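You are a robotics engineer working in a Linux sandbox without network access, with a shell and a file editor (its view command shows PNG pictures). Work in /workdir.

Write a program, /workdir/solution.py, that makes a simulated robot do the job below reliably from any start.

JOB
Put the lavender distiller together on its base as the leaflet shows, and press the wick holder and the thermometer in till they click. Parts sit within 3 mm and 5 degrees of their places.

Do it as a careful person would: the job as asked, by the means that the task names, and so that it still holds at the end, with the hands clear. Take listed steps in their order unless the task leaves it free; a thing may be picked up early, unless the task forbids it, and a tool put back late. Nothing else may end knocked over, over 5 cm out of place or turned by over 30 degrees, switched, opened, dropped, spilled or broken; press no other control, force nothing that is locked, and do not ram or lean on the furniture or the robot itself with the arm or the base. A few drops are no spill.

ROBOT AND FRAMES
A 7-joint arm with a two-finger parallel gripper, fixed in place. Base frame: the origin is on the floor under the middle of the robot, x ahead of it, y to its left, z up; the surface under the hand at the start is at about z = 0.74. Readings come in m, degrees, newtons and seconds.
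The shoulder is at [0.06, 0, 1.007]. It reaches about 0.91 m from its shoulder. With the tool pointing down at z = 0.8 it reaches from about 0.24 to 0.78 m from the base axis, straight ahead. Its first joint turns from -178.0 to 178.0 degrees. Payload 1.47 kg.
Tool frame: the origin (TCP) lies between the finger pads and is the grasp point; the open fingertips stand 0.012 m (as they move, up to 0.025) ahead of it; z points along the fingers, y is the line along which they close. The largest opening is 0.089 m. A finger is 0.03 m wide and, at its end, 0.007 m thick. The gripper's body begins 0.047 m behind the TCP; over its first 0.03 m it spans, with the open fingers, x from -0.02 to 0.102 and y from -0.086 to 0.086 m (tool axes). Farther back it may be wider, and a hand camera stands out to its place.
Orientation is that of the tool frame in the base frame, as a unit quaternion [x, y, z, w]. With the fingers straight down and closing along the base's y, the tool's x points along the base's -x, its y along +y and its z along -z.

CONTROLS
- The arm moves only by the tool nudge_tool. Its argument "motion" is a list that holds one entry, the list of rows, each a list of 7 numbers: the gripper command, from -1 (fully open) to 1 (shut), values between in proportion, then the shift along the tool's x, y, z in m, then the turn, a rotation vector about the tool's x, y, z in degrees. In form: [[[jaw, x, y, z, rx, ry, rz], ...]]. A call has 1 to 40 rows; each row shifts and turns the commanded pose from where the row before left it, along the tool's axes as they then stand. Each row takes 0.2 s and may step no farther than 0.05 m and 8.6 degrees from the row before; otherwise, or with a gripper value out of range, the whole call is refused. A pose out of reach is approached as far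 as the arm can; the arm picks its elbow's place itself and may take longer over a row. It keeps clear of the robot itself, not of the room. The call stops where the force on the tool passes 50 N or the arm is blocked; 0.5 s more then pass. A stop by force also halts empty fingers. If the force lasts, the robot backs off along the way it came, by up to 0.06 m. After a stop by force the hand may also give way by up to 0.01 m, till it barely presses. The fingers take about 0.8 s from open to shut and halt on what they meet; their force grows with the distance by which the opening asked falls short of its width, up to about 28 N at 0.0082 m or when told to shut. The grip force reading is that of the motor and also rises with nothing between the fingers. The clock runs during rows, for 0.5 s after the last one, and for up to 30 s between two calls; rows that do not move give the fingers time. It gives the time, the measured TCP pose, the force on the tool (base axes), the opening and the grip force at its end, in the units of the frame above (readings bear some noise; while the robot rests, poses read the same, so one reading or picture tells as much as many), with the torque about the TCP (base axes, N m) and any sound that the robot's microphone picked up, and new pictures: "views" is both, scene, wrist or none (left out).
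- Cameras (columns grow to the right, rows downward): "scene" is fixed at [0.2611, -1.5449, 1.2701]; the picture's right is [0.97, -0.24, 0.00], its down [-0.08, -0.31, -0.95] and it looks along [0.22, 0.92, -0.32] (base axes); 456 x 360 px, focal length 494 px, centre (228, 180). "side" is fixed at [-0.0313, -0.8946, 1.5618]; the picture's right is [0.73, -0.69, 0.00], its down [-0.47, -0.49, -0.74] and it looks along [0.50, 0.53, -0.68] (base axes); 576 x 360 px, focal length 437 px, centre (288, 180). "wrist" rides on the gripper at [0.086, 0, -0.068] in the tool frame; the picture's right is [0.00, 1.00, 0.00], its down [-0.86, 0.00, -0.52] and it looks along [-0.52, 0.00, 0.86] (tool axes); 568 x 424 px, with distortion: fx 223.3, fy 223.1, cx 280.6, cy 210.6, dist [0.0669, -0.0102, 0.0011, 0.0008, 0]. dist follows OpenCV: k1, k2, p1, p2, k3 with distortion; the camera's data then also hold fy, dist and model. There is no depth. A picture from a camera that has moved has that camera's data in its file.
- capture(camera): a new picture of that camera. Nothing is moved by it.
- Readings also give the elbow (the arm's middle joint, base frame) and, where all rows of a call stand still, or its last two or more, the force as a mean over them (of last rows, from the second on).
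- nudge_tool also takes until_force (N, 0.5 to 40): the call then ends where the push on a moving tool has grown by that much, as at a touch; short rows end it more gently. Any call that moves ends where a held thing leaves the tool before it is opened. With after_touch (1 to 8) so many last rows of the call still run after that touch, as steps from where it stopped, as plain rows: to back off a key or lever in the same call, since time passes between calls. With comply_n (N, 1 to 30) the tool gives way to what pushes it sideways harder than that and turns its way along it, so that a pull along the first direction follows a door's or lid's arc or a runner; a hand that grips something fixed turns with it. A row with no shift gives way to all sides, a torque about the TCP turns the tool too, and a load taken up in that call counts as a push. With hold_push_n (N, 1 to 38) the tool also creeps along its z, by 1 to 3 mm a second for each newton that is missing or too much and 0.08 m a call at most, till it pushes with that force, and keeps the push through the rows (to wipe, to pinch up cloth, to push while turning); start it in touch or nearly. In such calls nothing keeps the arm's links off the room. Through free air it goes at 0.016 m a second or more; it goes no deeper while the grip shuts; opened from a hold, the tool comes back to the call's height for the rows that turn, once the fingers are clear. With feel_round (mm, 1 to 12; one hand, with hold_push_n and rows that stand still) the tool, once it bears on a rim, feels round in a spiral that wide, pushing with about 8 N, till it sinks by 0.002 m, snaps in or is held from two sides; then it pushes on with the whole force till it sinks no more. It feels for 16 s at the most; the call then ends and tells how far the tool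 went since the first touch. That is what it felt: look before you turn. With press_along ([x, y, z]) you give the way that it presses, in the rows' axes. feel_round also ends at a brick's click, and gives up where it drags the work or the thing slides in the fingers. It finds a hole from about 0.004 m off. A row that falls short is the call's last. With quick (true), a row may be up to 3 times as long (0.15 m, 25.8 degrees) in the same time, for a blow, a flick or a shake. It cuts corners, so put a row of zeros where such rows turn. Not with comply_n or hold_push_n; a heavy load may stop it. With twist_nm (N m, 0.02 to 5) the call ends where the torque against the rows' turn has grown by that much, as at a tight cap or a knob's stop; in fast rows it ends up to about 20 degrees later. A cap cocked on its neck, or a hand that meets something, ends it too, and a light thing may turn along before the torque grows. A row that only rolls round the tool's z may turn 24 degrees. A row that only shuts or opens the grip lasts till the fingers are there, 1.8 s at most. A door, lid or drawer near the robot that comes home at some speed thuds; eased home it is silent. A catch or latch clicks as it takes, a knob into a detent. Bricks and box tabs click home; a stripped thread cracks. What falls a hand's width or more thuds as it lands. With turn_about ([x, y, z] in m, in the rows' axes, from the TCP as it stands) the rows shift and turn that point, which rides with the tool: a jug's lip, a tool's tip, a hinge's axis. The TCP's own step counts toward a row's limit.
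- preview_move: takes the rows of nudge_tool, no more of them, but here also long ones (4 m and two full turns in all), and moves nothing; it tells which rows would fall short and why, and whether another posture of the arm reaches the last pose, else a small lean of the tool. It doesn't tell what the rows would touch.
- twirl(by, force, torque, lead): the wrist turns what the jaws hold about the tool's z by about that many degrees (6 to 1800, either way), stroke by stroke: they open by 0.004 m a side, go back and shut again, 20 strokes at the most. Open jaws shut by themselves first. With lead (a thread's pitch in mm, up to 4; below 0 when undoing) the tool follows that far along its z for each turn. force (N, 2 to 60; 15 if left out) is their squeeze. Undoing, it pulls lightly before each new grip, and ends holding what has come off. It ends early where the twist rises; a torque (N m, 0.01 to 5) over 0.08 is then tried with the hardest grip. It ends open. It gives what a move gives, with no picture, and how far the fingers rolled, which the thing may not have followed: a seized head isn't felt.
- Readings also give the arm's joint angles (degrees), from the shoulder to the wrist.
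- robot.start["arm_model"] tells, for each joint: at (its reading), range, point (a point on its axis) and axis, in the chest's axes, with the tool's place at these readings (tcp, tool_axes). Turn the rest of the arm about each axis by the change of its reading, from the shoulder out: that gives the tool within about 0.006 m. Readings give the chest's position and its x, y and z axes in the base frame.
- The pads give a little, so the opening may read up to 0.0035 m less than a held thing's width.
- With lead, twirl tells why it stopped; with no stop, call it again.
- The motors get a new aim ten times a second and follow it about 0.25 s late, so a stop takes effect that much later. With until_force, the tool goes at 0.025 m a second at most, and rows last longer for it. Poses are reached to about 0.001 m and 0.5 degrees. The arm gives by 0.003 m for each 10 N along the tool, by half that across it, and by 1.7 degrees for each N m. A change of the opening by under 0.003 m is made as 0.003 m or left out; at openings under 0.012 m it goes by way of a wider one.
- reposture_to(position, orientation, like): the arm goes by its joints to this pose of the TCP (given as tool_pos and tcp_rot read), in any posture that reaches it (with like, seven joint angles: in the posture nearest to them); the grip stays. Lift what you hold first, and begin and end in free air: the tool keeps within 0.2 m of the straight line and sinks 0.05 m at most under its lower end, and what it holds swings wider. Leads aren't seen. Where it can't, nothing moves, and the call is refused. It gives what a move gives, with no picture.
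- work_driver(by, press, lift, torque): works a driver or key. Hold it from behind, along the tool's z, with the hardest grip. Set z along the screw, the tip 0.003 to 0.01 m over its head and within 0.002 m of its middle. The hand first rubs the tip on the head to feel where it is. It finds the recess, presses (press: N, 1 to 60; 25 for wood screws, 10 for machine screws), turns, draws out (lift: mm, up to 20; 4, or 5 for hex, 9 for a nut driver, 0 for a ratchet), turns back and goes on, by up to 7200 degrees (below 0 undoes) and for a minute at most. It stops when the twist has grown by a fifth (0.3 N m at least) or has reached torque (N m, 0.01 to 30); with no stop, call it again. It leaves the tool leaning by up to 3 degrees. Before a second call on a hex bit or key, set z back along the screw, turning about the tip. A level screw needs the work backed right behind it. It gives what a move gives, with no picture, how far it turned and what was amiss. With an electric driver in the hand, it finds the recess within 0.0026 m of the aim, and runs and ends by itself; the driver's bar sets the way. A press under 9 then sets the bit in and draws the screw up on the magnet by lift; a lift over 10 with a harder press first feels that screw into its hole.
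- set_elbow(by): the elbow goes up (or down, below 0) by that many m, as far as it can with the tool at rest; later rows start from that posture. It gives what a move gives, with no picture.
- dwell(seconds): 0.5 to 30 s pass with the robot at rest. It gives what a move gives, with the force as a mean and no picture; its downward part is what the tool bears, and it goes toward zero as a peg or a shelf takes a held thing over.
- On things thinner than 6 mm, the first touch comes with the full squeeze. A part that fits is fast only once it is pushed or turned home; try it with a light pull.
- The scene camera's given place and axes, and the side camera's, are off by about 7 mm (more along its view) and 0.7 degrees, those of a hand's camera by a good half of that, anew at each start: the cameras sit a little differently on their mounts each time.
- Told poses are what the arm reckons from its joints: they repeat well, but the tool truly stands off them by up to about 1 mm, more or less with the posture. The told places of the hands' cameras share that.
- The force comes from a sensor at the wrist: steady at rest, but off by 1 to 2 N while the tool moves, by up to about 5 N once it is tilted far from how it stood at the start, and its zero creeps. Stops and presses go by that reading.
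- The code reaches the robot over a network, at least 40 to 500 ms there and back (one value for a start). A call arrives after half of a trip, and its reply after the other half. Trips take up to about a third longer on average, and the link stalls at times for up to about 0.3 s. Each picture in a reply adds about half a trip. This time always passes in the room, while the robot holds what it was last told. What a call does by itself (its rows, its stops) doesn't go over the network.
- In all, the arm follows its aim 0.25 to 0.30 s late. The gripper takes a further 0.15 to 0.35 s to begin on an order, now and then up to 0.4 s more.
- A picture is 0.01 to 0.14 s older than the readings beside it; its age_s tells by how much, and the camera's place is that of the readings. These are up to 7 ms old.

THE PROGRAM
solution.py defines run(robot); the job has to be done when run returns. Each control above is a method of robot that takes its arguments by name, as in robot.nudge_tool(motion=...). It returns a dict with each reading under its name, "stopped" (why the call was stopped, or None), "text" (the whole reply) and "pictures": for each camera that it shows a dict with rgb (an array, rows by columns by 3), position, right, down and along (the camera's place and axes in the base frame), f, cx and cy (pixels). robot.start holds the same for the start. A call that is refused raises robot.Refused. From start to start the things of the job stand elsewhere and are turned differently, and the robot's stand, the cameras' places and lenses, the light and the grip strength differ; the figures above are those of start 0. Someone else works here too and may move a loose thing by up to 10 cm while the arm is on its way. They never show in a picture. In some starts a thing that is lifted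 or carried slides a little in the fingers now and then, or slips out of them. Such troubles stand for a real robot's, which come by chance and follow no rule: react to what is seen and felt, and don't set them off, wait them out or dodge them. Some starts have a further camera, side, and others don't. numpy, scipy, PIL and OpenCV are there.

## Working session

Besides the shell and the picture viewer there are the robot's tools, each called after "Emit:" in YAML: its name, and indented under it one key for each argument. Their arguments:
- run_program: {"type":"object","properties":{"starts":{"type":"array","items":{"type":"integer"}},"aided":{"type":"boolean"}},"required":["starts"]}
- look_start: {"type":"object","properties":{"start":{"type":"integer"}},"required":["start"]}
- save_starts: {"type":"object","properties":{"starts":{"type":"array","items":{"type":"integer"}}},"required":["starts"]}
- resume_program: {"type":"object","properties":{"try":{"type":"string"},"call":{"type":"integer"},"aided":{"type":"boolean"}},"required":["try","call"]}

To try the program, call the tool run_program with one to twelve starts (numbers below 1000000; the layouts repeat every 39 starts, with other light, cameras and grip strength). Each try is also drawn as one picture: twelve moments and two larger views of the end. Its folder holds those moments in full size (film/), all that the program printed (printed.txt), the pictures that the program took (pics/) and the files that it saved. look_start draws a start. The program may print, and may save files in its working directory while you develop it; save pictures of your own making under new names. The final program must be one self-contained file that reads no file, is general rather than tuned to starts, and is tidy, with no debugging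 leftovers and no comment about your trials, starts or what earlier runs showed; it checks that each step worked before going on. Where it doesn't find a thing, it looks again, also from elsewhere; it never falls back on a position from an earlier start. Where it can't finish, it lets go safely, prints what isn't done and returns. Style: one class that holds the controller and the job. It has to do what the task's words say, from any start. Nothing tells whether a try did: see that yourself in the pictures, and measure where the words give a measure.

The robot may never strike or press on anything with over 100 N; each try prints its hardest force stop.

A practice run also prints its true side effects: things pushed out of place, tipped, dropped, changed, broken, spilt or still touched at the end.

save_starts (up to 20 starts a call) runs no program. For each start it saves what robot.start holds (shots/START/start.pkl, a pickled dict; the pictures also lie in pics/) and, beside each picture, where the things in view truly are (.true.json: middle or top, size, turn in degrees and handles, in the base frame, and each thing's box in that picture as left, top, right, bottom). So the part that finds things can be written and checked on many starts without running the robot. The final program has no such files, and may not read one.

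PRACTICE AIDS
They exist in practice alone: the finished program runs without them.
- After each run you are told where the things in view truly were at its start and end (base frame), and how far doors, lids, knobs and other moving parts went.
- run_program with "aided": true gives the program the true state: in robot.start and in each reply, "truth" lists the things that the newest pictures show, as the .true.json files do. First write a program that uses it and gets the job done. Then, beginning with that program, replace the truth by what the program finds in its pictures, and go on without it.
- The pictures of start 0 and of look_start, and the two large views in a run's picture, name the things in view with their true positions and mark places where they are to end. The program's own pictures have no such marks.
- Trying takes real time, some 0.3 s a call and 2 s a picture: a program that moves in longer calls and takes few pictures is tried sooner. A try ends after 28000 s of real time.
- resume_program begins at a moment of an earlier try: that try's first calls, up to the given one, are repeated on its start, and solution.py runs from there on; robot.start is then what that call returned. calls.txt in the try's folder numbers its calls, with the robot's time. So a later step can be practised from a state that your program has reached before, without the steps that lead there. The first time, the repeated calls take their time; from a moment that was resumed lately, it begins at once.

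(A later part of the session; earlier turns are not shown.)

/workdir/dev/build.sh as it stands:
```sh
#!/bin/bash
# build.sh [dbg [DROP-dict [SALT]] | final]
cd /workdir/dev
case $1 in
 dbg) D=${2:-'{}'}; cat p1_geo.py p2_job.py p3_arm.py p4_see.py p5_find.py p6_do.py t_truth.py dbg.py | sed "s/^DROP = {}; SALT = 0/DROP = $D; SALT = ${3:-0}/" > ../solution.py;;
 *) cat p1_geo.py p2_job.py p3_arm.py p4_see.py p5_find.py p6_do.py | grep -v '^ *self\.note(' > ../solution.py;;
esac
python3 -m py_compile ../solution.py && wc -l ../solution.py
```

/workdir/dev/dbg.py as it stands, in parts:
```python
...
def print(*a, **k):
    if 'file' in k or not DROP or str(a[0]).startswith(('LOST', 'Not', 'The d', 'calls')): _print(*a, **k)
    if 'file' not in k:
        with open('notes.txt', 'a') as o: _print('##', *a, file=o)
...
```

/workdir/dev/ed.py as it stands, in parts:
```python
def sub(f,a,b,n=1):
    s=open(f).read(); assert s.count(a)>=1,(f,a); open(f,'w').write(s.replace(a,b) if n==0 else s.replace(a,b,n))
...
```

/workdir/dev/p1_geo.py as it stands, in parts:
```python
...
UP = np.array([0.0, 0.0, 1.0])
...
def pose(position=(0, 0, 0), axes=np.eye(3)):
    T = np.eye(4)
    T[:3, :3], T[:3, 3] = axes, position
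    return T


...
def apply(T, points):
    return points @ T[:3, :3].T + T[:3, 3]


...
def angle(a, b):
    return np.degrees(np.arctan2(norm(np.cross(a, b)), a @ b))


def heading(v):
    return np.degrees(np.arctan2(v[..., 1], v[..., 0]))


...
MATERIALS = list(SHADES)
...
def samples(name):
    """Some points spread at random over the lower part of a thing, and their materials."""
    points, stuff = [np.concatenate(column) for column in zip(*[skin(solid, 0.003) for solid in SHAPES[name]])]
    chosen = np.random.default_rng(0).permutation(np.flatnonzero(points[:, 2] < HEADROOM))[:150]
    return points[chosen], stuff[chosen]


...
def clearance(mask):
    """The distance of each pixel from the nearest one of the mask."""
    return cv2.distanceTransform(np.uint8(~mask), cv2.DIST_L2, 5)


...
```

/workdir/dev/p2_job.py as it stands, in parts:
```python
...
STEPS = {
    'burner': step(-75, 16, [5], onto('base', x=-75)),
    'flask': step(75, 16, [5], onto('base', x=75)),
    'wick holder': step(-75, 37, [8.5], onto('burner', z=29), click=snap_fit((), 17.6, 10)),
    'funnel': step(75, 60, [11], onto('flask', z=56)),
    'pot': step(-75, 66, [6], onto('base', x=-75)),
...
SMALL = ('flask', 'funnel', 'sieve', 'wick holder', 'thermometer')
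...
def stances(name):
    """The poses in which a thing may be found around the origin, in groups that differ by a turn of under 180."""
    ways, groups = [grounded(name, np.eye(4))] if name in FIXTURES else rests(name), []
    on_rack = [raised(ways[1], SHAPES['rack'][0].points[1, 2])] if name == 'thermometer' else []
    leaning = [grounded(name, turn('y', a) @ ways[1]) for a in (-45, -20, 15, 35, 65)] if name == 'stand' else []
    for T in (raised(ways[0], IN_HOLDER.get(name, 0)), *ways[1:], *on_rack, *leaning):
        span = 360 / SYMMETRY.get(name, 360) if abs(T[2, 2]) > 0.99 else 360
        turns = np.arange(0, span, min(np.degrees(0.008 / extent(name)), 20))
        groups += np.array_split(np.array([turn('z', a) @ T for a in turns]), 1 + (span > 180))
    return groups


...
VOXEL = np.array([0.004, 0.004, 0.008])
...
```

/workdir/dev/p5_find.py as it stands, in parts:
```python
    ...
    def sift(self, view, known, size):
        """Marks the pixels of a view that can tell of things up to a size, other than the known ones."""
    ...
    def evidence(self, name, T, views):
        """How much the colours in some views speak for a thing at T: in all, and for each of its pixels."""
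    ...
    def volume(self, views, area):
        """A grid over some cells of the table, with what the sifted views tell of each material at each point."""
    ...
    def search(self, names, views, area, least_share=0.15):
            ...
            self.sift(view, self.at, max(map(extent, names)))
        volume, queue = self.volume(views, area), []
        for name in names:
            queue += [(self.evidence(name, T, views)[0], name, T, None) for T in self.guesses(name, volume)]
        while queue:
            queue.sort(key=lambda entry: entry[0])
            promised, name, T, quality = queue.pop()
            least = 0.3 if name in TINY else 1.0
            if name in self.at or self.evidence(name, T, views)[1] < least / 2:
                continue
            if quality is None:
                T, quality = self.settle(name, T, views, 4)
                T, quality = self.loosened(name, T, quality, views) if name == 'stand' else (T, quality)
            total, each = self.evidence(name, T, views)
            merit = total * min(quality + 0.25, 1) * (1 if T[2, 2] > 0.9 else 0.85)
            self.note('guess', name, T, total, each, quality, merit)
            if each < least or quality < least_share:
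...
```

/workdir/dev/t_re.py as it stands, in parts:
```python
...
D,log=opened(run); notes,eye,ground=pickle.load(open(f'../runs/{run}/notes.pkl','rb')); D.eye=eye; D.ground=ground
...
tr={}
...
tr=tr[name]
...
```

```bash
cd /workdir/dev; cat p6_do.py; cat t_re.py; cat dbg.py
```

```text
    # ------------------------------------------------------------ taking and leaving parts

    def headroom(self, name, tool):
        """How far a tool pose has to be raised for the fingers to be clear over a part."""
        return apply(self.at[name], cloud(name))[:, 2].max() + 0.008 - apply(tool, self.carried())[:, 2].min()

    def sight(self, name, move, views):
        """Checks a part that is to be taken in the last of some views. Gives the tool's pose in the part's frame."""
        self.watch(views[-1])
        if name in TINY and len(views) > 1:
            self.identify(name, views)
        if not self.refine(name, views[-1:], 1 if len(views) > 1 else 3):
            self.lose(name, self.at[name][:3, 3])
            raise Trouble(f'the {name} is not where it was')
        planned = move.source @ move.hold
        hold = min(move.grasp.tools, key=lambda T: norm((self.at[name] @ T - planned)[:3, :3]))
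        error = (self.at[name] @ hold - planned)[:3]
        if norm(error[:, 3]) > 0.006 or norm(error[:, :3]) > 0.3:
            raise Trouble(f'the {name} stands otherwise than it seemed')
        return hold

    def give_up(self, name, move, reason, entry=None):
        """Backs out of a grip that failed, and keeps it from being tried again soon."""
        self.failed.append(move.source @ move.hold)
        self.examined.discard(name)
        if entry is not None:
            self.glide((raised(entry, max((self.aim - entry)[2, 3], 0)), 0.006))
        raise Trouble(reason)

    def pick(self, name, move):
        """Takes a part and lifts it clear."""
        self.update_maps()
        self.rise()
        self.set_fingers(move.opening)
        self.travel(move.perch, move.posture)
        views = [view for view in [self.look()] if self.size_in(name, self.at[name], view) > 1.2]
        hold = self.sight(name, move, views) if views else move.hold
        entry = gate(name, self.at[name], self.at[name] @ hold, self.opening)
        over = self.headroom(name, entry)
        level = raised(entry, max((self.aim - entry)[2, 3], over))
        if not self.glide((level, 0.02), (raised(entry, over), 0.02), until_force=6):
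            self.give_up(name, move, f'the hand met something on its way to the {name}')
        hold = self.sight(name, move, views + [self.look()])
        target = self.at[name] @ hold
        entry = gate(name, self.at[name], target, self.opening)
        above = raised(entry, self.headroom(name, entry))
        out = self.way_out(name, apply(target, hand_points(move.grasp.width, move.grasp.width)))
        if out is None:
            self.give_up(name, move, f'the {name} is caught under something')
        self.glide((above, 0.02), (raised(entry, 0.003), 0.003), (target, 0.002), until_force=3.5)
        if norm((self.tool - target)[:3, 3]) > 0.003:
            self.give_up(name, move, f'the fingers came down on the {name}', entry)
        self.set_fingers(0)
        self.note('width', name, self.state['gripper_width'], move.grasp.width)
        if not -0.0045 < self.state['gripper_width'] - move.grasp.width < 0.002:
            self.set_fingers(move.opening)
            self.give_up(name, move, f'the fingers missed the {name}', entry)
        self.origin = self.at.pop(name)
        self.done.pop(name, None)
        error = inv(self.tool) @ self.origin @ hold
        self.load, self.grasp = name, move.grasp
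        self.held = pose(error[:3, 3] * [1, 0, 1]) @ turn('y', np.degrees(error[0, 2])) @ inv(hold)
        self.update_maps()
        if out.any():
            self.glide((raised(self.aim, 0.004), 0.002), (shifted(self.aim, out + UP * 0.004), 0.004), until_force=6)
        self.rise()
        if self.check_load(self.look()) > max(0.003, self.grasp.depth - 0.005):
            raise Trouble(f'the {name} is about to slide out of the fingers')

    def berth(self, targets):
        """The easiest of the poses targets, or of their like, to take the load to, and the pose and posture above it."""
        name = self.load
        goals = (targets[:, None] @ SPINS[::24 // SYMMETRY.get(name, 24)]).reshape(-1, 4, 4)
        for margin in (0.0003, -0.003, -0.008) if len(goals) else ():
            costs, perches, postures = self.stance(name, goals @ inv(self.held), self.grasp.width, LEAVING,
                                                   apply(self.held, cloud(name, 0.008)), margin)
            k = (costs + np.abs(postures - self.posture).max(1) / 400).argmin()
            if costs[k] < np.inf:
                return goals[k], perches[k], postures[k]
        raise Trouble(f'the {name} cannot be set down as it is held')

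    def lower(self, target, entry):
        """Lowers the tool to a pose, softly for the last stretch entry. Gives the height at which it was stopped."""
        height = self.aim[2, 3] - target[2, 3]
        legs = (raised(target, height), 0.01), (raised(target, min(height, entry + 0.004)), 0.02)
        return self.sink(target) if self.glide(*legs, until_force=5) else self.tool[2, 3] - target[2, 3]

    def sink(self, target):
        """Goes down to a pose, and farther if need be, until something bears the load. Gives the height over the pose."""
        for depth in (0.004, 0.014):
            legs = (raised(target, self.aim[2, 3] - target[2, 3]), 0.002), (raised(target, -depth), 0.0015)
            if not self.glide(*legs, until_force=3.5):
                self.note('sink', self.load, (self.tool - target)[:3, 3], self.state['ft_force'], self.state['moment'])
                return self.tool[2, 3] - target[2, 3]
        raise Trouble('nothing is there to bear the part')

    def insert(self, name, goal):
        """Lowers the load into its place, feeling round for the opening where it catches."""
        target, step = goal @ inv(self.held), STEPS[name]
        rim, self.heard = step.rims[0], ''
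        height = self.lower(target, step.rims[-1])
        for k, offset in enumerate(FEELING):
            if step.click and height < rim + 0.001:
                self.press((10,))
                height = self.tool[2, 3] - target[2, 3]
            if height < (rim - 0.003 if step.click else min(rim - 0.0018, 0.008) if k > 6 else min(rim / 2, 0.0035)):
                return
            self.glide((raised(self.aim, height - (self.aim - target)[2, 3] + 0.002), 0.005))
            if k % 7 == 0:
                self.check_load(self.look())
                target = goal @ inv(self.held)
            height = self.sink(shifted(target, offset))
        raise Trouble(f'the {name} does not go in')

    def press(self, forces):
        """Pushes down, harder and harder, until a click is heard, and tells whether it was.

        The rows lean the way in which the joints give under the push, so that the tool stays over its spot.
        """
        start, posture = self.aim, self.posture
        (tool,), (points,), (axes,) = self.forward(posture[None])
        levers = np.cross(axes, tool[:3, 3] - points)[:, 2]
        for force in forces:
            if not self.clicked:
                half = 0.005 + 0.0002 * force
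                way = self.forward((posture - np.degrees(levers * half / (levers @ levers)))[None])[0][0] @ inv(tool)
                self.glide((raised(way @ start, -half), 0.0012), until_force=force)
                start = raised(start, (self.tool - start)[2, 3])
                self.note('press', self.load, force, (self.tool - start)[:3, 3], self.heard, self.tool[2, 3], self.state['ft_force'])
                self.glide((start, 0.004))
        return self.clicked

    @property
    def clicked(self):
        return 'snap' in self.heard or 'click' in self.heard

    def press_home(self, name):
        """Presses a part that sits in its opening with the fingertips."""
        click = STEPS[name].click
        slope, face = self.aim[2, 0], apply(self.at[name], UP * click.face)
        edge = np.array([-0.014 * np.sign(slope) * (abs(slope) > 0.05), 0, tip(click.gap)])
        target = shifted(self.aim, face - apply(self.aim, edge))
        over = raised(target, apply(self.at[name], cloud(name))[:, 2].max() - face[2] + 0.008)
        self.opening = click.gap
        self.glide((raised(self.aim, max((over - self.aim)[2, 3], 0)), 0.006))
        self.glide((over, 0.006), until_force=5)
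        if abs(self.sink(target) - 0.003) < 0.0065:
            self.press((26, 35))

    def release(self, goal, play=LEAVING):
        """Opens the fingers and draws them off the part, upward. Gives a view of what they left."""
        name, self.load = self.load, None
        self.at[name] = shifted(goal, (self.tool @ self.held - goal)[:3, 3] * [1, 1, 0])
        self.set_fingers(self.grasp.width + (TAKING if name == 'swan neck' else play))
        away = gate(name, self.at[name], self.aim, self.opening)
        self.glide((away, 0.006), (raised(away, max(self.headroom(name, away), 0)), 0.006))
        self.update_maps()
        return self.look()

    def step_back(self):
        """Takes the hand up and gives a view from there."""
        self.rise()
        return self.look()

    def approach(self, targets):
        """Carries the load over the easiest of the poses targets. Gives that pose and a view from there."""
        goal, perch, posture = self.berth(targets)
        self.travel(perch, posture)
        view = self.look()
        self.check_load(view)
        return goal, view

    def set_down(self, targets):
        """Leaves the load at one of the poses targets, off its place."""
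        name = self.load
        goal, _ = self.approach(targets)
        self.lower(goal @ inv(self.held), 0.012 if name in IN_HOLDER else 0.004)
        views = [self.release(goal, TAKING if name in TOPPLING else LEAVING), self.step_back()]
        if not (self.grasp.firm and (self.identify(name, views) if name in SMALL else self.refine(name, views, 2))):
            self.lose(name, goal[:3, 3])

    def put_back(self):
        """Leaves the load where it came from, or else on any free patch, in the way in which it hangs."""
        try:
            self.set_down(self.origin[None])
        except Trouble as trouble:
            if not self.load:
                raise
            print(trouble)
            self.set_down(self.spots(self.load, grounded(self.load, self.tool @ self.held), 12))

    def install(self, name):
        """Leaves the load at its place in the distiller."""
        planned, step = self.goal(name), STEPS[name]
        goal, view = self.approach(planned[None])
        in_view = self.size_in('base', self.at['base'], view) > 0.5
        if in_view and not (self.refine('base', [view], 0.6, 0.5) or self.refine('base', [view], 3)):
            self.lose('base', self.at['base'][:3, 3])
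            raise Trouble('the base is not where it was')
        for on in {guide[0] for guide in step.guides} - {'base'}:
            self.refine(on, [view], 0.6)
        goal = self.goal(name) @ inv(planned) @ goal
        self.insert(name, goal)
        if step.click:
            self.press(step.click.pushes)
        views = [self.release(goal)]
        for _ in range(3 if step.click else 0):
            if not self.clicked:
                self.press_home(name)
        views.append(self.step_back())
        self.note('placed', name, goal, *self.fit(name, self.at[name], views, (2, 2, 3, 3, 3, 1), None, (5, 4, 3, 2, 2)))
        if not (self.refine(name, views, 1.5) or self.refine(name, self.circle(goal[:3, 3], 0.24), 3)):
            self.lose(name, goal[:3, 3])
        if name not in self.at or not self.in_place(name):
            raise Trouble(f'the {name} did not stay in its place')
        if step.click and not self.clicked:
            raise Lost(f'the {name} does not click')
        self.done[name] = inv(self.at['base']) @ self.at[name]

    def in_place(self, name):
        """Whether a part stands where it belongs, as far as the pictures can tell."""
        T, goal = self.at[name], self.goal(name)
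        off = apply(T - goal, middle(name))
        period = 360 / SYMMETRY.get(name, 360)
        turned = abs((heading(T[:3, 0]) - heading(goal[:3, 0]) + period / 2) % period - period / 2)
        return norm(off[:2]) < 0.0035 and abs(off[2]) < 0.003 and max(angle(T[:3, 2], goal[:3, 2]), turned) < 5

    def examine(self, name):
        """Looks at a part from three sides, to learn how it rests."""
        self.update_maps()
        if not self.identify(name, self.circle(apply(self.at[name], middle(name)), 0.2)):
            self.lose(name, self.at[name][:3, 3])
            raise Trouble(f'the {name} is not where it seemed to be')
        self.examined.add(name)

    def inspect(self):
        """Looks the distiller over. A part that does not show in its place is sought on the table, to be mounted anew."""
        self.shaken = False
        self.update_maps()
        views, around = self.circle(apply(self.at['base'], UP * 0.08), 0.33), []
        for name in list(self.done):
            T = self.at[name]
            showing = sum(len(self.visible_outline(name, T, view)[0]) for view in views) > 60
            self.note('inspect', name, self.evidence(name, T, views)[1], self.settle(name, T, views, 1.5), showing)
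            if showing and self.settle(name, T, views, 1.5)[1] < 0.33:
                around = around or self.sweep(0.4, 0)
                del self.at[name]
                self.search([name], around, self.ground, 0.35)
                if name in self.at and not self.in_place(name):
                    print(f'the {name} was knocked off')
                    del self.done[name]
                    self.examined.discard(name)
                else:
                    self.at[name] = T

    # ------------------------------------------------------------ the job

    def on_base(self):
        """The loose parts that lie on the base or reach over it."""
        board = SHAPES['base'][0].points[1, :2]
        return [name for name in STEPS if name in self.at and name not in self.done
                and (np.abs(apply(inv(self.at['base']) @ self.at[name], cloud(name))[:, :2]) < board - 0.004).all(1).any()]

    def in_the_way(self, name):
        """The nearest of the parts that keep the hand from a part: a loose one, or else one that bears no other."""
        loose = [other for other in STEPS if other in self.at and other not in (name, *self.done, *IN_HOLDER)]
        bearing = {guide[0] for other in self.done for guide in STEPS[other].guides}
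        topmost = [other for other in self.done if other not in bearing and not STEPS[other].click]
        known = self.at
        try:
            for others in (loose, topmost):
                others.sort(key=lambda other: norm((known[other] - known[name])[:2, 3]) - extent(other))
                for count in range(1, min(len(others), 3) + 1):
                    self.at = {other: T for other, T in known.items() if other not in others[:count]}
                    if self.plan(name):
                        return others[count - 1]
        finally:
            self.at = known
        return None

    def next_move(self, name):
        """The part to move next on the way to mounting the named one, and how."""
        for other in self.on_base():
            move = other != name and self.plan(other, shun=self.at['base'][:3, 3])
            if move:
                return other, move
        part, move = name, self.plan(name)
        if not move:
            part = self.in_the_way(name)
            move = part and self.plan(part, shun=self.at[name][:3, 3])
        if not move:
            self.lose(name, self.at[name][:3, 3])
            raise Trouble(f'the {name} cannot be taken as it seems to lie')
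        return part, move

    def advance(self, name):
        """Does the next thing that brings a part toward its place."""
        if self.load:
            self.put_back()
        if self.missed or name not in self.at:
            self.find(name)
        if self.shaken:
            self.inspect()
            return
        if self.in_place(name) and (self.clicked or not STEPS[name].click):
            self.done[name] = inv(self.at['base']) @ self.at[name]
            return
        if name not in self.examined:
            self.examine(name)
        part, move = self.next_move(name)
        self.note('plan', part, move)
        self.pick(part, move)
        if move.final:
            self.install(part)
        else:
            self.set_down(move.targets)

    def assemble(self):
        """Works on the first part that is not mounted, until none is left."""
        tries = dict.fromkeys(STEPS, 0)
        while self.left():
            name = self.left()[0]
            tries[name] += 1
            if tries[name] > 16:
                raise Lost(f'the {name} could not be mounted')
            try:
                self.advance(name)
                if not self.left():
                    self.inspect()
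            except Trouble as trouble:
                print(trouble)

    def left(self):
        return [name for name in STEPS if name not in self.done]

    def retire(self):
        """Puts down what is still held and takes the hand clear of everything."""
        try:
            if self.load:
                self.put_back()
        except Trouble as trouble:
            print(trouble)
        if self.load:
            goal = self.tool @ self.held
            self.glide((raised(self.aim, TABLE - goal[2, 3] - 0.02), 0.02), until_force=4)
            self.release(self.tool @ self.held)
        self.rise()
        self.glide((raised(self.aim, 0.03), 0.02))

    def run(self):
        try:
            self.survey()
            self.assemble()
        except (Trouble, Lost) as trouble:
            print(trouble)
        try:
            self.retire()
        except Trouble as trouble:
            print(trouble)
        print('Not done: ' + ', '.join(self.left()) if self.left() else 'The distiller is assembled.')


def run(robot):
    Distiller(robot).run()
exec(open('t_log.py').read().split("if __name__")[0])
# RUN name n_slip : replay the local search after a slip
run,name,n0=sys.argv[1],sys.argv[2],int(sys.argv[3])
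D,log=opened(run); notes,eye,ground=pickle.load(open(f'../runs/{run}/notes.pkl','rb')); D.eye=eye; D.ground=ground
D.at=dict([n for n in notes if n[0]<=n0][-1][4]); D.at.pop(name,None); D.examined=set(STEPS)
for o in STEPS:
    if o in D.at and D.in_place(o): D.done[o]=None
ns=[n for n in range(n0+1,len(log)) if log[n-1][0]=='capture'][:3]; views=[view_at(D,log,n) for n in ns]
tr={}
for l in log[:ns[-1]+2]: tr.update(true_poses(l[2].get('truth') or []))
tr=tr[name]
def note(what,nm,*a):
    if what in('guess','found') and nm==name: print(what,'tilt %d'%angle(a[0][:3,2],UP),(apply(a[0],middle(nm))-apply(tr,middle(nm)))*1e3,'total %d e %.1f q %.2f'%a[1:4])
D.note=note; around=np.zeros_like(D.ground); around[cells(np.array(log[n0-1][2]['tool_pos']),5)]=True
t=time.time(); D.search_all(views,D.ground&(clearance(around)<25),.28); print('true tilt %d'%angle(tr[:3,2],UP),'%.0fs'%(time.time()-t))
if name in D.at:
    print(D.identify(name,views),D.settle(name,D.at[name],views,1.5)[1]); ims=[]; T=D.at[name]
    for v in views:
        p,_=D.visible_outline(name,T,v); px=project(D.lens,apply(inv(v.told@D.eye)@T,p))
        c=project(D.lens,apply(inv(v.told@D.eye)@T,middle(name))).astype(int); R=70; x0,y0=np.clip(c-R,0,D.lens.size-2*R)
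        im=cv2.resize(v.picture['rgb'][y0:y0+2*R,x0:x0+2*R,::-1],(300,300),interpolation=cv2.INTER_CUBIC)
        for u in (px-[x0,y0]+.5)*150/R: cv2.circle(im,tuple(u.astype(int)),1,(0,0,255),-1)
        ims.append(im)
    cv2.imwrite(f'/tmp/re_{run}.png',np.hstack(ims))
    for k in range(5):
        t=time.process_time()
        try: part,m=D.next_move(name)
        except Trouble as e: print(e,time.process_time()-t); break
        print('way out',D.way_out(part,apply(m.source@m.hold,hand_points(m.grasp.width,m.grasp.width))))
        D.load=part; D.held=inv(m.hold); D.grasp=m.grasp; D.state['joint angles']=m.posture; D.at.pop(part); D.done.pop(part,None); D.update_maps()
        g,p,q=D.berth(m.targets); D.load=None; D.at[part]=g
        print(part,m.final,'lean %d'%angle(m.perch[:3,2],-UP),'w %.3f'%m.grasp.width,'to',g[:3,3]*1e3,'tilt %d'%angle(g[:3,2],UP),'%.0fs'%(time.process_time()-t))
        if m.final and part==name: break


# ======================= development wrapper =======================
import pickle, time, os, traceback
np.set_printoptions(precision=1, suppress=True, linewidth=200)
DROP = {}; SALT = 0
class Tap:
    def __init__(s, robot):
        s.r = robot; s.start = robot.start; s.Refused = robot.Refused; s.n = 0; s.log = []; s.truth = {}; s.pics = 0; s.notes = []
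        s.see(robot.start)
    def see(s, r):
        for t in r.get('truth') or []: s.truth[t['name']] = t
    def __getattr__(s, name):
        def f(**kw):
            t = time.time()
            try: r = getattr(s.r, name)(**kw)
            except s.Refused as e:
                s.log.append((name, kw, str(e))); raise
            s.n += 1; s.see(r); s.pics += name == 'capture'
            s.log.append((name, kw, r))
            with open('trace.txt', 'a') as o:
                o.write('%d %s t=%.1f real=%.1f p=%s w=%s F=%s q=%s %s %s\n' % (s.n, name, r.get('time', 0), time.time() - t, r.get('tool_pos'), r.get('gripper_width'), r.get('ft_force'), r.get('joint angles'), kw.get('until_force', ''), (r.get('stopped') or '')[:90] + ' ' + str(r.get('heard', ''))))
            return r
        return f
def diff(A, B):
    return (B - A)[:3, 3] * 1e3, Rotation.from_matrix(B[:3, :3] @ A[:3, :3].T).as_rotvec(degrees=True)
_print = print
def print(*a, **k):
    if 'file' in k or not DROP or str(a[0]).startswith(('LOST', 'Not', 'The d', 'calls')): _print(*a, **k)
    if 'file' not in k:
        with open('notes.txt', 'a') as o: _print('##', *a, file=o)
class Dev(Distiller):
    drops = ()
    def note(s, what, name, *a):
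        s.robot.notes.append((s.robot.n, what, name, a if what in ('load', 'placed') else None, dict(s.at) if what in ('load','plan','placed') else None))
        tr = true_poses(s.robot.truth.values()).get(name); out = [s.robot.n, what, name]
        if what == 'refine':
            out += ['moved', *diff(a[0], a[1]), 'q %.2f e %.1f' % (a[2], a[3])]
            if tr is not None: out += ['vs truth', (apply(a[1], middle(name)) - apply(tr, middle(name))) * 1e3]
        elif what == 'load':
            out += ['moved', diff(a[0], a[1])[0], 'q %.2f' % a[2], 'alt', *diff(a[0], a[3]), 'q %.2f' % a[4], 'SLID' if a[4] > a[2] + (.03 if name in ('stand','bucket','swan neck') else .12) else '']
            if tr is not None: out += ['vs truth', (apply(s.tool @ a[1], middle(name)) - apply(tr, middle(name))) * 1e3 @ s.tool[:3, :3], 'tilt %.1f/%.1f' % (angle((s.tool @ a[1])[:3, 2], UP), angle(tr[:3, 2], UP))]
        elif what == 'inspect': out += ['e %.1f q %.2f' % (a[0], a[1][1]), (a[1][0] - s.at[name])[:3, 3] * 1e3, a[2]]
        elif what == 'place': out += ['q %.2f e %.1f' % a[1:3], *diff(a[3], a[0])]
        elif what == 'swung': out += [*diff(a[0], a[1]), 'q %.2f -> %.2f' % a[2:4]]
        elif what == 'width': out += ['%.1f of %.1f' % (a[0] * 1e3, a[1] * 1e3)]
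        elif what == 'sink': out += [a[0] * 1e3, a[1], a[2]]
        elif what == 'press': out += [a[0], a[1] * 1e3, a[2], 'z %.4f' % a[3], a[4], 'true z', [t['foot_top_z'] for t in s.robot.truth.values() if t['name'] in ('wick holder', 'thermometer')]]
        elif what == 'guess' or what == 'found' and s.robot.n < 30: return
        elif what == 'found':
            out += ['%.0f e %.1f q %.2f' % a[1:4]]
            out += ['at', a[0][:2, 3] * 1e3, 'tilt %d' % angle(a[0][:3, 2], UP)]
            if tr is not None: out += ['vs truth', (apply(a[0], middle(name)) - apply(tr, middle(name))) * 1e3, 'tilt %d' % angle(tr[:3, 2], UP)]
        elif what == 'identify':
            f = sorted(a[0], key=lambda f: -f[0]); other = [g for g in f if angle(g[1][:3, 2], f[0][1][:3, 2]) > 20][:2]
            out += ['%.2f tilt %d off %d;' % (g[0], angle(g[1][:3, 2], UP), angle(g[1][:3, 2], tr[:3, 2]) if tr is not None else -1) for g in f[:1] + other]
        elif what == 'placed':
            out += ['free', (apply(a[1], middle(name)) - apply(a[0], middle(name))) * 1e3, 'tilt %.1f q %.2f' % (angle(a[1][:3, 2], UP), a[2])]
            if tr is not None: out += ['true', (inv(s.at['base']) @ tr)[:3, 3] * 1e3, 'tilt', angle(tr[:3, 2], UP).round(), 'seen', (inv(s.at['base']) @ s.at[name])[:3, 3] * 1e3]
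        elif what == 'plan':
            m = a[0]; out += [m.final, 'cost %.1f lean %d' % (m.grasp.cost, angle(m.perch[:3, 2], -UP)), m.posture.round()]
        else: out += list(a)
        with open('notes.txt', 'a') as o: print(*out, file=o)
    tries = None; count = None; table_mode = False; picked = False
    def advance(s, name):
        if s.tries is None:
            s.tries = dict.fromkeys(STEPS, 0); s.rng = np.random.default_rng(int(abs(s.robot.start['tool_pos'][0]) * 1e4) + SALT)
            s.drops = {n for n in STEPS if s.rng.random() < DROP.get(n, DROP.get('*', 0))}
        try: Distiller.advance(s, name)
        except Trouble as e:
            s.tries[name] += 1
            if s.tries[name] > 5: raise Lost('DBG ABORT ' + str(e))
            raise
        if s.robot.n > 1800: raise Lost('DBG ABORT calls')
    def assemble(s):
        try: Distiller.assemble(s)
        except Lost as e:
            if not DROP or 'calls' in str(e): raise
            print('LOST', e, '-> table mode'); s.table_mode = True
            for name in s.left()[1:]:
                s.picked = False
                for k in range(8):
                    try:
                        if not s.picked: s.advance(name)
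                    except Trouble as t: print(t)
                    except Lost as t: print('LOST', t); break
    def install(s, name):
        if not s.table_mode: return Distiller.install(s, name)
        if name in s.drops: s.fall()
        s.picked = True; print('table ok', name); s.set_down(s.origin[None])
    def lower(s, target, entry):
        if s.load in s.drops: s.fall()
        return Distiller.lower(s, target, entry)
    def call(s, control, **kw):
        ok = Distiller.call(s, control, **kw)
        if s.load and s.load in s.drops and control == 'reposture_to':
            s.aim = pose(kw['position'], Rotation.from_quat(kw['orientation']).as_matrix())
            if s.rng.random() < .5: s.fall(s.rng.choice([.02, .035]))
        elif s.load and s.load in s.drops and control == 'capture' and s.rng.random() < .15: s.fall()
        return ok
    def fall(s, speed=0):
        name = s.load; s.drops.discard(name)
        d = polar(-speed, heading(s.aim[:3, 3]) + s.rng.choice([-70, 70])); loc = d @ s.aim[:3, :3]
        jaw = 1 - 2 * min(s.grasp.width + .02, OPEN) / OPEN
        h = apply(s.tool @ s.held, cloud(name))[:, 2].min() - TABLE
        s.robot.nudge_tool(motion=[[[jaw, *map(float, loc), 0, 0, 0]] * 3 + [[jaw, 0, 0, 0, 0, 0, 0]] * 4 + [[1, 0, 0, 0, 0, 0, 0]] * 7]); s.aim = shifted(s.aim, 3 * d)
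        print('DROP', name, 'n', s.robot.n, 'h %.0f' % (h * 1e3), 'speed', speed, 'at', s.aim[:2, 3] * 1e3, 'base dist %.0f' % (norm((s.aim - s.at['base'])[:2, 3]) * 1e3))
        Distiller.call(s, 'dwell', seconds=.5)
        print('DROP FAILED', name)
def run(robot):
    tap = Tap(robot); D = Dev(tap); t = time.time()
    try: D.run()
    except Exception: traceback.print_exc()
    print('calls', tap.n, 'pics', tap.pics, 'real %.0f' % (time.time() - t), 'cpu %.0f' % time.process_time(), 'sim', D.state['time'], 'eye', *diff(np.eye(4), D.eye))
    pickle.dump((robot.start, tap.log), open('log.pkl', 'wb')); pickle.dump(([n for n in tap.notes if n[4] is not None], D.eye, D.ground), open('notes.pkl', 'wb'))
```

```bash
cd /workdir/dev; export OMP_NUM_THREADS=1; cat t_log.py; cat t_full.py; sed -n '/^18[0-9] /,$p' ../runs/022_start29/notes.txt | head -40; sed -n '185,205p' ../runs/022_start29/trace.txt | cut -c1-200
```

```text
exec(open('t_sets.py').read())
np.set_printoptions(precision=1,suppress=True,linewidth=200)
def logs(run):
    st,log=pickle.load(open(f'../runs/{run}/log.pkl','rb')); return st,[l for l in log if not isinstance(l[2],str)]
def view_at(D,log,n):
    for l in log[:n]:
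        D.state.update({k:v for k,v in l[2].items() if k!='pictures'})
    D.robot.pic=log[n-1][2]['pictures']['wrist']; v=D.look(); v.truth=true_poses(log[n-1][2].get('truth') or []); return v
def opened(run):
    st,log=logs(run); r=Fake(); r.start=st; D=Distiller(r); D.note=lambda *a:None
    import re
    m=re.search(r'eye \[(.*?)\] \[(.*?)\]',open(f'../runs/{run}/printed.txt').read())
    D.eye=pose(np.array(m[1].split(),float)*MM,Rotation.from_rotvec(np.array(m[2].split(),float),degrees=True).as_matrix())
    for n in [n for n in range(1,40) if log[n-1][0]=='capture'][:10]: view_at(D,log,n)
    return D,log
if __name__=='__main__' and 't_log' in sys.argv[0]:
    ims=[]; cache={}
    for a in sys.argv[1:]:
        run,ns=a.split(':'); log=logs(run)[1]
        for n in map(int,ns.split(',')):
            im=log[n-1][2]['pictures']['wrist']['rgb'][110:370,150:410,::-1]; im=cv2.resize(im,(400,400),interpolation=cv2.INTER_CUBIC); cv2.putText(im,f'{run[4:]}:{n}',(4,14),0,.5,(0,0,255)); ims.append(im)
    ims+=[ims[0]*0]*(-len(ims)%4)
    cv2.imwrite('/tmp/o.png',np.vstack([np.hstack(ims[i:i+4]) for i in range(0,len(ims),4)]))
exec(open('t_log.py').read().split("if __name__")[0])
ims=[]
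for a in sys.argv[1:]:
    run,ns=a.split(':'); log=logs(run)[1]
    for n in map(int,ns.split(',')):
        im=log[n-1][2]['pictures']['wrist']['rgb'][...,::-1].copy(); cv2.putText(im,f'{run[4:]}:{n}',(4,14),0,.5,(0,0,255)); ims.append(im)
ims+=[ims[0]*0]*(-len(ims)%2 if len(ims)>1 else 0)
cv2.imwrite('/tmp/o.png',np.vstack([np.hstack(ims[i:i+2]) for i in range(0,len(ims),2)]))
181 refine stand moved [-0.2  0.3  0. ] [0.1 0.2 0.2] q 0.81 e 2.3 vs truth [-1.   0.7 -1.2]
183 refine stand moved [ 0.2 -0.3  0.5] [-0.1  0.  -0.2] q 0.72 e 2.4 vs truth [-0.8  0.5 -0.7]
185 width stand 15.9 of 15.9
187 load stand moved [-0.7  0.1 -0.2] q 0.74 alt [-0.5 -0.2 -0.4] [-0.1 -0.   0.9] q 0.75  vs truth [-0.7  0.1  0.5] tilt 0.3/0.0
## the stand slipped out of the fingers
## the stand is nowhere to be seen
## Not done: stand, sieve, bucket, column, worm, basket, lid, helmet, swan neck, thermometer
## calls 234 pics 79 real 580 cpu 76 sim 417.7 eye [ 1.8  3.9 -0.3] [0.2 0.3 0.7]
185 nudge_tool t=345.8 real=1.1 p=[0.554, 0.2198, 0.849] w=0.0159 F=[0.1, -0.2, 0.4] q=[24.1, 21.2, -0.2, 109.7, 0.1, 49.1, 14.0]   
186 nudge_tool t=348.6 real=3.7 p=[0.5537, 0.2197, 0.977] w=0.0159 F=[0.2, -0.1, -1.7] q=[23.8, 13.1, 0.2, 98.9, 0.1, 68.0, 14.0]   
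187 capture t=0.0 real=1.2 p=None w=None F=None q=None   
188 reposture_to t=350.9 real=2.7 p=[0.5627, 0.3104, 0.987] w=0.0 F=[-0.2, 0.1, 1.0] q=[31.6, 23.3, -0.1, 82.9, 0.4, 73.8, -19.9]  the held thing left the tool; the commanded pose is now the measured 
189 nudge_tool t=352.8 real=1.9 p=[0.5606, 0.3104, 0.9848] w=0.0884 F=[0.3, -0.2, 0.6] q=[31.7, 23.2, 0.0, 83.4, 0.1, 73.6, -19.5]   
190 reposture_to t=354.2 real=1.3 p=[0.546, 0.3012, 0.9623] w=0.0884 F=[-0.2, -0.1, 0.3] q=[32.7, 10.9, -1.0, 108.1, 0.3, 48.5, -9.9]   
191 reposture_to t=355.5 real=0.9 p=[0.5086, 0.2779, 0.9417] w=0.0884 F=[0.5, -0.2, 0.3] q=[33.2, -1.2, -1.4, 132.6, -0.4, 23.7, 0.4]   
192 capture t=0.0 real=1.0 p=None w=None F=None q=None   
193 reposture_to t=357.4 real=1.3 p=[0.542, 0.3263, 0.945] w=0.0884 F=[0.5, -0.3, 0.2] q=[33.1, 14.4, 1.8, 105.9, -3.5, 48.3, -30.4]   
194 reposture_to t=358.8 real=1.1 p=[0.5529, 0.3558, 0.9461] w=0.0884 F=[0.1, 0.0, -0.1] q=[34.8, 30.1, 3.6, 79.0, -6.5, 73.3, -61.9]   
195 capture t=0.0 real=1.1 p=None w=None F=None q=None   
196 reposture_to t=361.3 real=1.5 p=[0.5768, 0.3198, 0.9455] w=0.0884 F=[0.5, -0.2, 0.0] q=[30.5, 30.1, 1.8, 79.0, -1.0, 73.1, 0.6]   
197 reposture_to t=363.4 real=1.8 p=[0.5993, 0.2823, 0.9461] w=0.0884 F=[0.1, -0.1, 0.1] q=[25.7, 30.2, 0.4, 79.0, 4.4, 73.0, 63.0]   
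198 capture t=0.0 real=1.0 p=None w=None F=None q=None   
199 reposture_to t=366.5 real=1.8 p=[0.5849, 0.0586, 1.0415] w=0.0884 F=[0.6, -0.3, 0.2] q=[10.5, 5.6, -5.3, 99.3, 2.8, 70.3, 31.1]   
200 reposture_to t=368.0 real=1.1 p=[0.4743, -0.111, 1.0888] w=0.0884 F=[0.4, -0.4, 0.4] q=[-15.3, -19.2, 0.2, 119.7, 0.1, 67.7, 0.0]   
201 capture t=0.0 real=1.4 p=None w=None F=None q=None   
202 reposture_to t=370.6 real=2.0 p=[0.4753, 0.1105, 1.0883] w=0.0884 F=[0.5, -0.1, 0.3] q=[14.3, -19.1, 0.5, 119.7, 0.2, 67.5, -0.3]   
203 capture t=0.0 real=1.4 p=None w=None F=None q=None   
204 reposture_to t=372.4 real=1.4 p=[0.3627, 0.3038, 1.0882] w=0.0884 F=[0.4, -0.1, 0.3] q=[43.5, -19.4, 1.4, 120.1, 0.4, 67.3, -0.4]   
205 capture t=0.0 real=1.7 p=None w=None F=None q=None   
```

```bash
cd /workdir/dev; export OMP_NUM_THREADS=1; python3 t_full.py 022_start29:192,195,198,203
```

```text
(no output)
```

View /tmp/o.png

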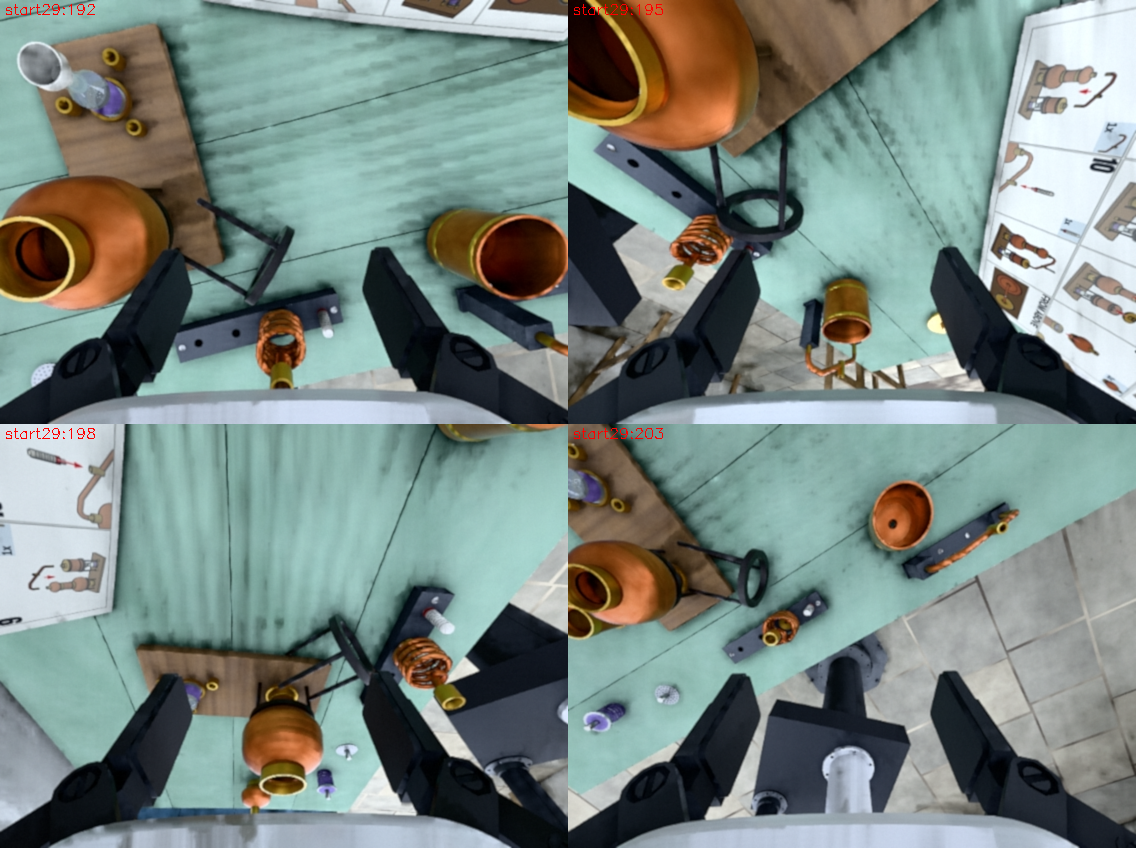

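```bash
cd /workdir/dev; export OMP_NUM_THREADS=1; cat > t_x.py <<'E'
exec(open('t_re.py').read().split("t=time.time(); D.search_all")[0])
print(tr, angle(tr[:3,2],UP))
area=D.ground&(clearance(around)<25)
names=[n for n in STEPS if n not in SMALL and n not in D.at]; print(names)
for v in views: D.sift(v,D.at,max(map(extent,names)))
vol=D.volume(views,area); print(len(vol.seeds))
pts,st=samples('stand')
res=[]
for g in stances('stand'):
    bb=(-9,)
    for T in g:
        off=np.int64(np.floor(apply(T, pts) / VOXEL + [0.5, 0.5, 0.01])) @ vol.strides + st
        sc=vol.values.take(vol.seeds[:,None]+off,mode='clip').mean(1)
        k=sc.argmax()
        if sc[k]>bb[0]: bb=(sc[k],vol.feet[k],angle(T[:3,2],UP),heading(T[:3,2]),pose(vol.feet[k])@T)
    print('%.2f'%bb[0],bb[1]*1e3,bb[2:4], D.evidence('stand',bb[4],views))
ims=[]
for v in views:
    im=v.picture['rgb'][...,::-1].copy(); m=v.telling.reshape(im.shape[:2]); im[~m]//=3
    ims.append(im)
    b=(v.belief[:,MATERIALS.index('iron')]-v.ground).reshape(m.shape); ims.append(np.dstack([np.uint8(np.clip(128+35*b,0,255))]*3))
cv2.imwrite('/tmp/o.png',np.vstack([np.hstack(ims[i:i+2]) for i in range(0,6,2)]))
E
python3 t_x.py 022_start29 stand 188
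```

```text
[[ 0.  -0.2  1.   0.4]
 [ 0.   1.   0.2  0.3]
 [-1.   0.   0.   0.8]
 [ 0.   0.   0.   1. ]] 88.0
['stand']
7655
0.01 [414.  416.  755.5] (np.float64(0.0), np.float64(0.0)) (np.float32(-94.34331), np.float64(-1.6266087499158135))
0.06 [386.  416.  755.5] (np.float64(77.0), np.float64(53.4411373607449)) (np.float32(-166.34799), np.float64(-1.1472275306438577))
0.19 [450. 308. 740.] (np.float64(77.0), np.float64(-72.75388668599614)) (np.float32(-2775.5312), np.float64(-0.39169224527236807))
0.00 [374. 472. 740.] (np.float64(180.0), np.float64(0.0)) (np.float32(-326.24274), np.float64(-2.529013463693072))
0.00 [402.  408.  755.5] (np.float64(31.99999999999999), np.float64(0.0)) (np.float32(-164.0933), np.float64(-1.6246862128229425))
0.02 [402.  408.  755.5] (np.float64(31.99999999999999), np.float64(-5.952464985065032)) (np.float32(-327.11487), np.float64(-2.0968901805388622))
0.05 [398.  408.  755.5] (np.float64(57.00000000000001), np.float64(20.04042651027934)) (np.float32(-351.1543), np.float64(-1.5676531110491072))
0.01 [450. 276. 740.] (np.float64(57.0), np.float64(-66.07374451590309)) (np.float32(-1457.3177), np.float64(-0.21564334847934855))
0.40 [462. 224. 740.] (np.float64(92.0), np.float64(86.84184821121048)) (np.float32(1539.226), np.float64(0.23142774803013644))
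0.58 [450. 308. 740.] (np.float64(92.0), np.float64(-79.43402885608926)) (np.float32(2371.5156), np.float64(0.3361944464133825))
0.02 [418.  412.  755.5] (np.float64(111.99999999999999), np.float64(146.96312774204847)) (np.float32(-646.81555), np.float64(-2.478220504819205))
0.00 [370. 468. 740.] (np.float64(111.99999999999999), np.float64(-86.11417102618236)) (np.float32(0.0), np.float64(0.0))
0.01 [410.  412.  755.5] (np.float64(142.0), np.float64(140.28298557195538)) (np.float32(60.56875), np.float64(0.6180484538175621))
0.00 [410.  428.  755.5] (np.float64(142.0), np.float64(-172.95601923739284)) (np.float32(-326.37985), np.float64(-2.653494734105056))
```

View /tmp/o.png

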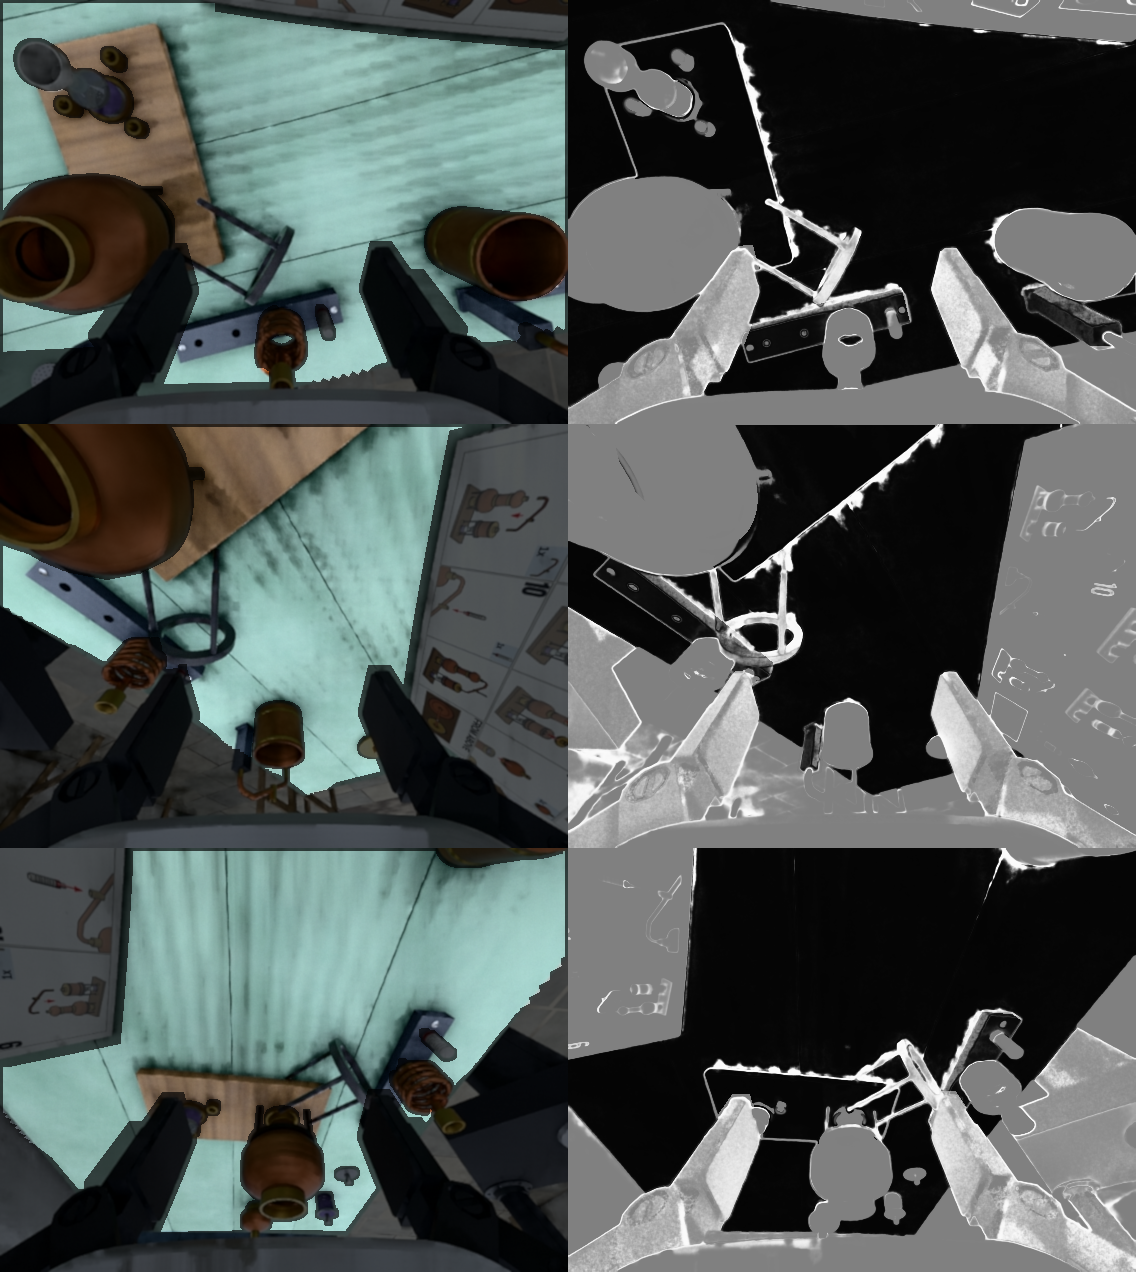

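```bash
cd /workdir/dev; export OMP_NUM_THREADS=1; cat ed.py; python3 - <<'E'
exec(open('ed.py').read())
sub('p5_find.py',"[1] < least / 2:","[1] < (-0.5 if name == 'stand' else least / 2):")
sub('p2_job.py',"for a in (-45, -20, 15, 35, 65)]","for a in (-45, -20, 11, 22, 40, 65)]")
E
./build.sh dbg; python3 t_re.py 022_start29 stand 188; python3 t_re.py 022_start40 stand 331
```

```text
def sub(f,a,b,n=1):
    s=open(f).read(); assert s.count(a)>=1,(f,a); open(f,'w').write(s.replace(a,b) if n==0 else s.replace(a,b,n))
def method(f,name,new):
    s=open(f).read(); i=s.index('    def %s('%name); j=s.find('\n    def ',i+5); k=s.find('\n    # ----',i); m=s.find('\n    @',i); e=s.find('\n\ndef ',i)
    j=min([x for x in (j,k,m,e) if x>0] or [len(s)])
    open(f,'w').write(s[:i]+new.strip('\n')+'\n'+s[j:] if new.strip() else s[:i]+s[j+1:])
1910 ../solution.py
guess tilt 88 [-18.3  -2.9  -0.1] total 3681 e 0.5 q 0.28
guess tilt 98 [-14.3  -3.7   8.2] total 1604 e 0.2 q 0.25
guess tilt 98 [-11.3 -87.1   8.1] total -150 e -0.0 q 0.26
guess tilt 87 [ -6.  -84.1   0.6] total -492 e -0.1 q 0.34
guess tilt 54 [-18.  -35.6   0.5] total -2461 e -0.4 q 0.29
guess tilt 54 [-18.  -35.6   0.5] total -2461 e -0.4 q 0.29
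guess tilt 76 [-10.5 -82.7  -8.5] total -1608 e -0.4 q 0.25
guess tilt 78 [-14.2  -6.8  -8.8] total -1510 e -0.2 q 0.26
guess tilt 88 [-18.3  -2.9  -0.1] total 3681 e 0.5 q 0.28
guess tilt 98 [-14.3  -3.7   8.2] total 1604 e 0.2 q 0.25
guess tilt 98 [-11.3 -87.1   8.1] total -150 e -0.0 q 0.26
guess tilt 87 [ -6.  -84.1   0.6] total -492 e -0.1 q 0.34
guess tilt 54 [-18.  -35.6   0.5] total -2461 e -0.4 q 0.29
guess tilt 54 [-18.  -35.6   0.5] total -2461 e -0.4 q 0.29
guess tilt 76 [-10.5 -82.7  -8.5] total -1608 e -0.4 q 0.25
guess tilt 78 [-14.2  -6.8  -8.8] total -1510 e -0.2 q 0.26
true tilt 88 4s
guess tilt 76 [ 1.4 -0.5  0.8] total 26586 e 3.0 q 0.73
guess tilt 76 [ 1.4 -0.5  0.8] total 26586 e 3.0 q 0.73
found tilt 76 [ 1.4 -0.5  0.8] total 26586 e 3.0 q 0.73
true tilt 76 1s
True 0.746274946185579
way out [0. 0. 0.]
stand False lean 28 w 0.006 to [360.4 549.5 763.9] tilt 76 1s
way out [0. 0. 0.]
stand True lean 44 w 0.018 to [555.4 534.  755.9] tilt 0 0s
```

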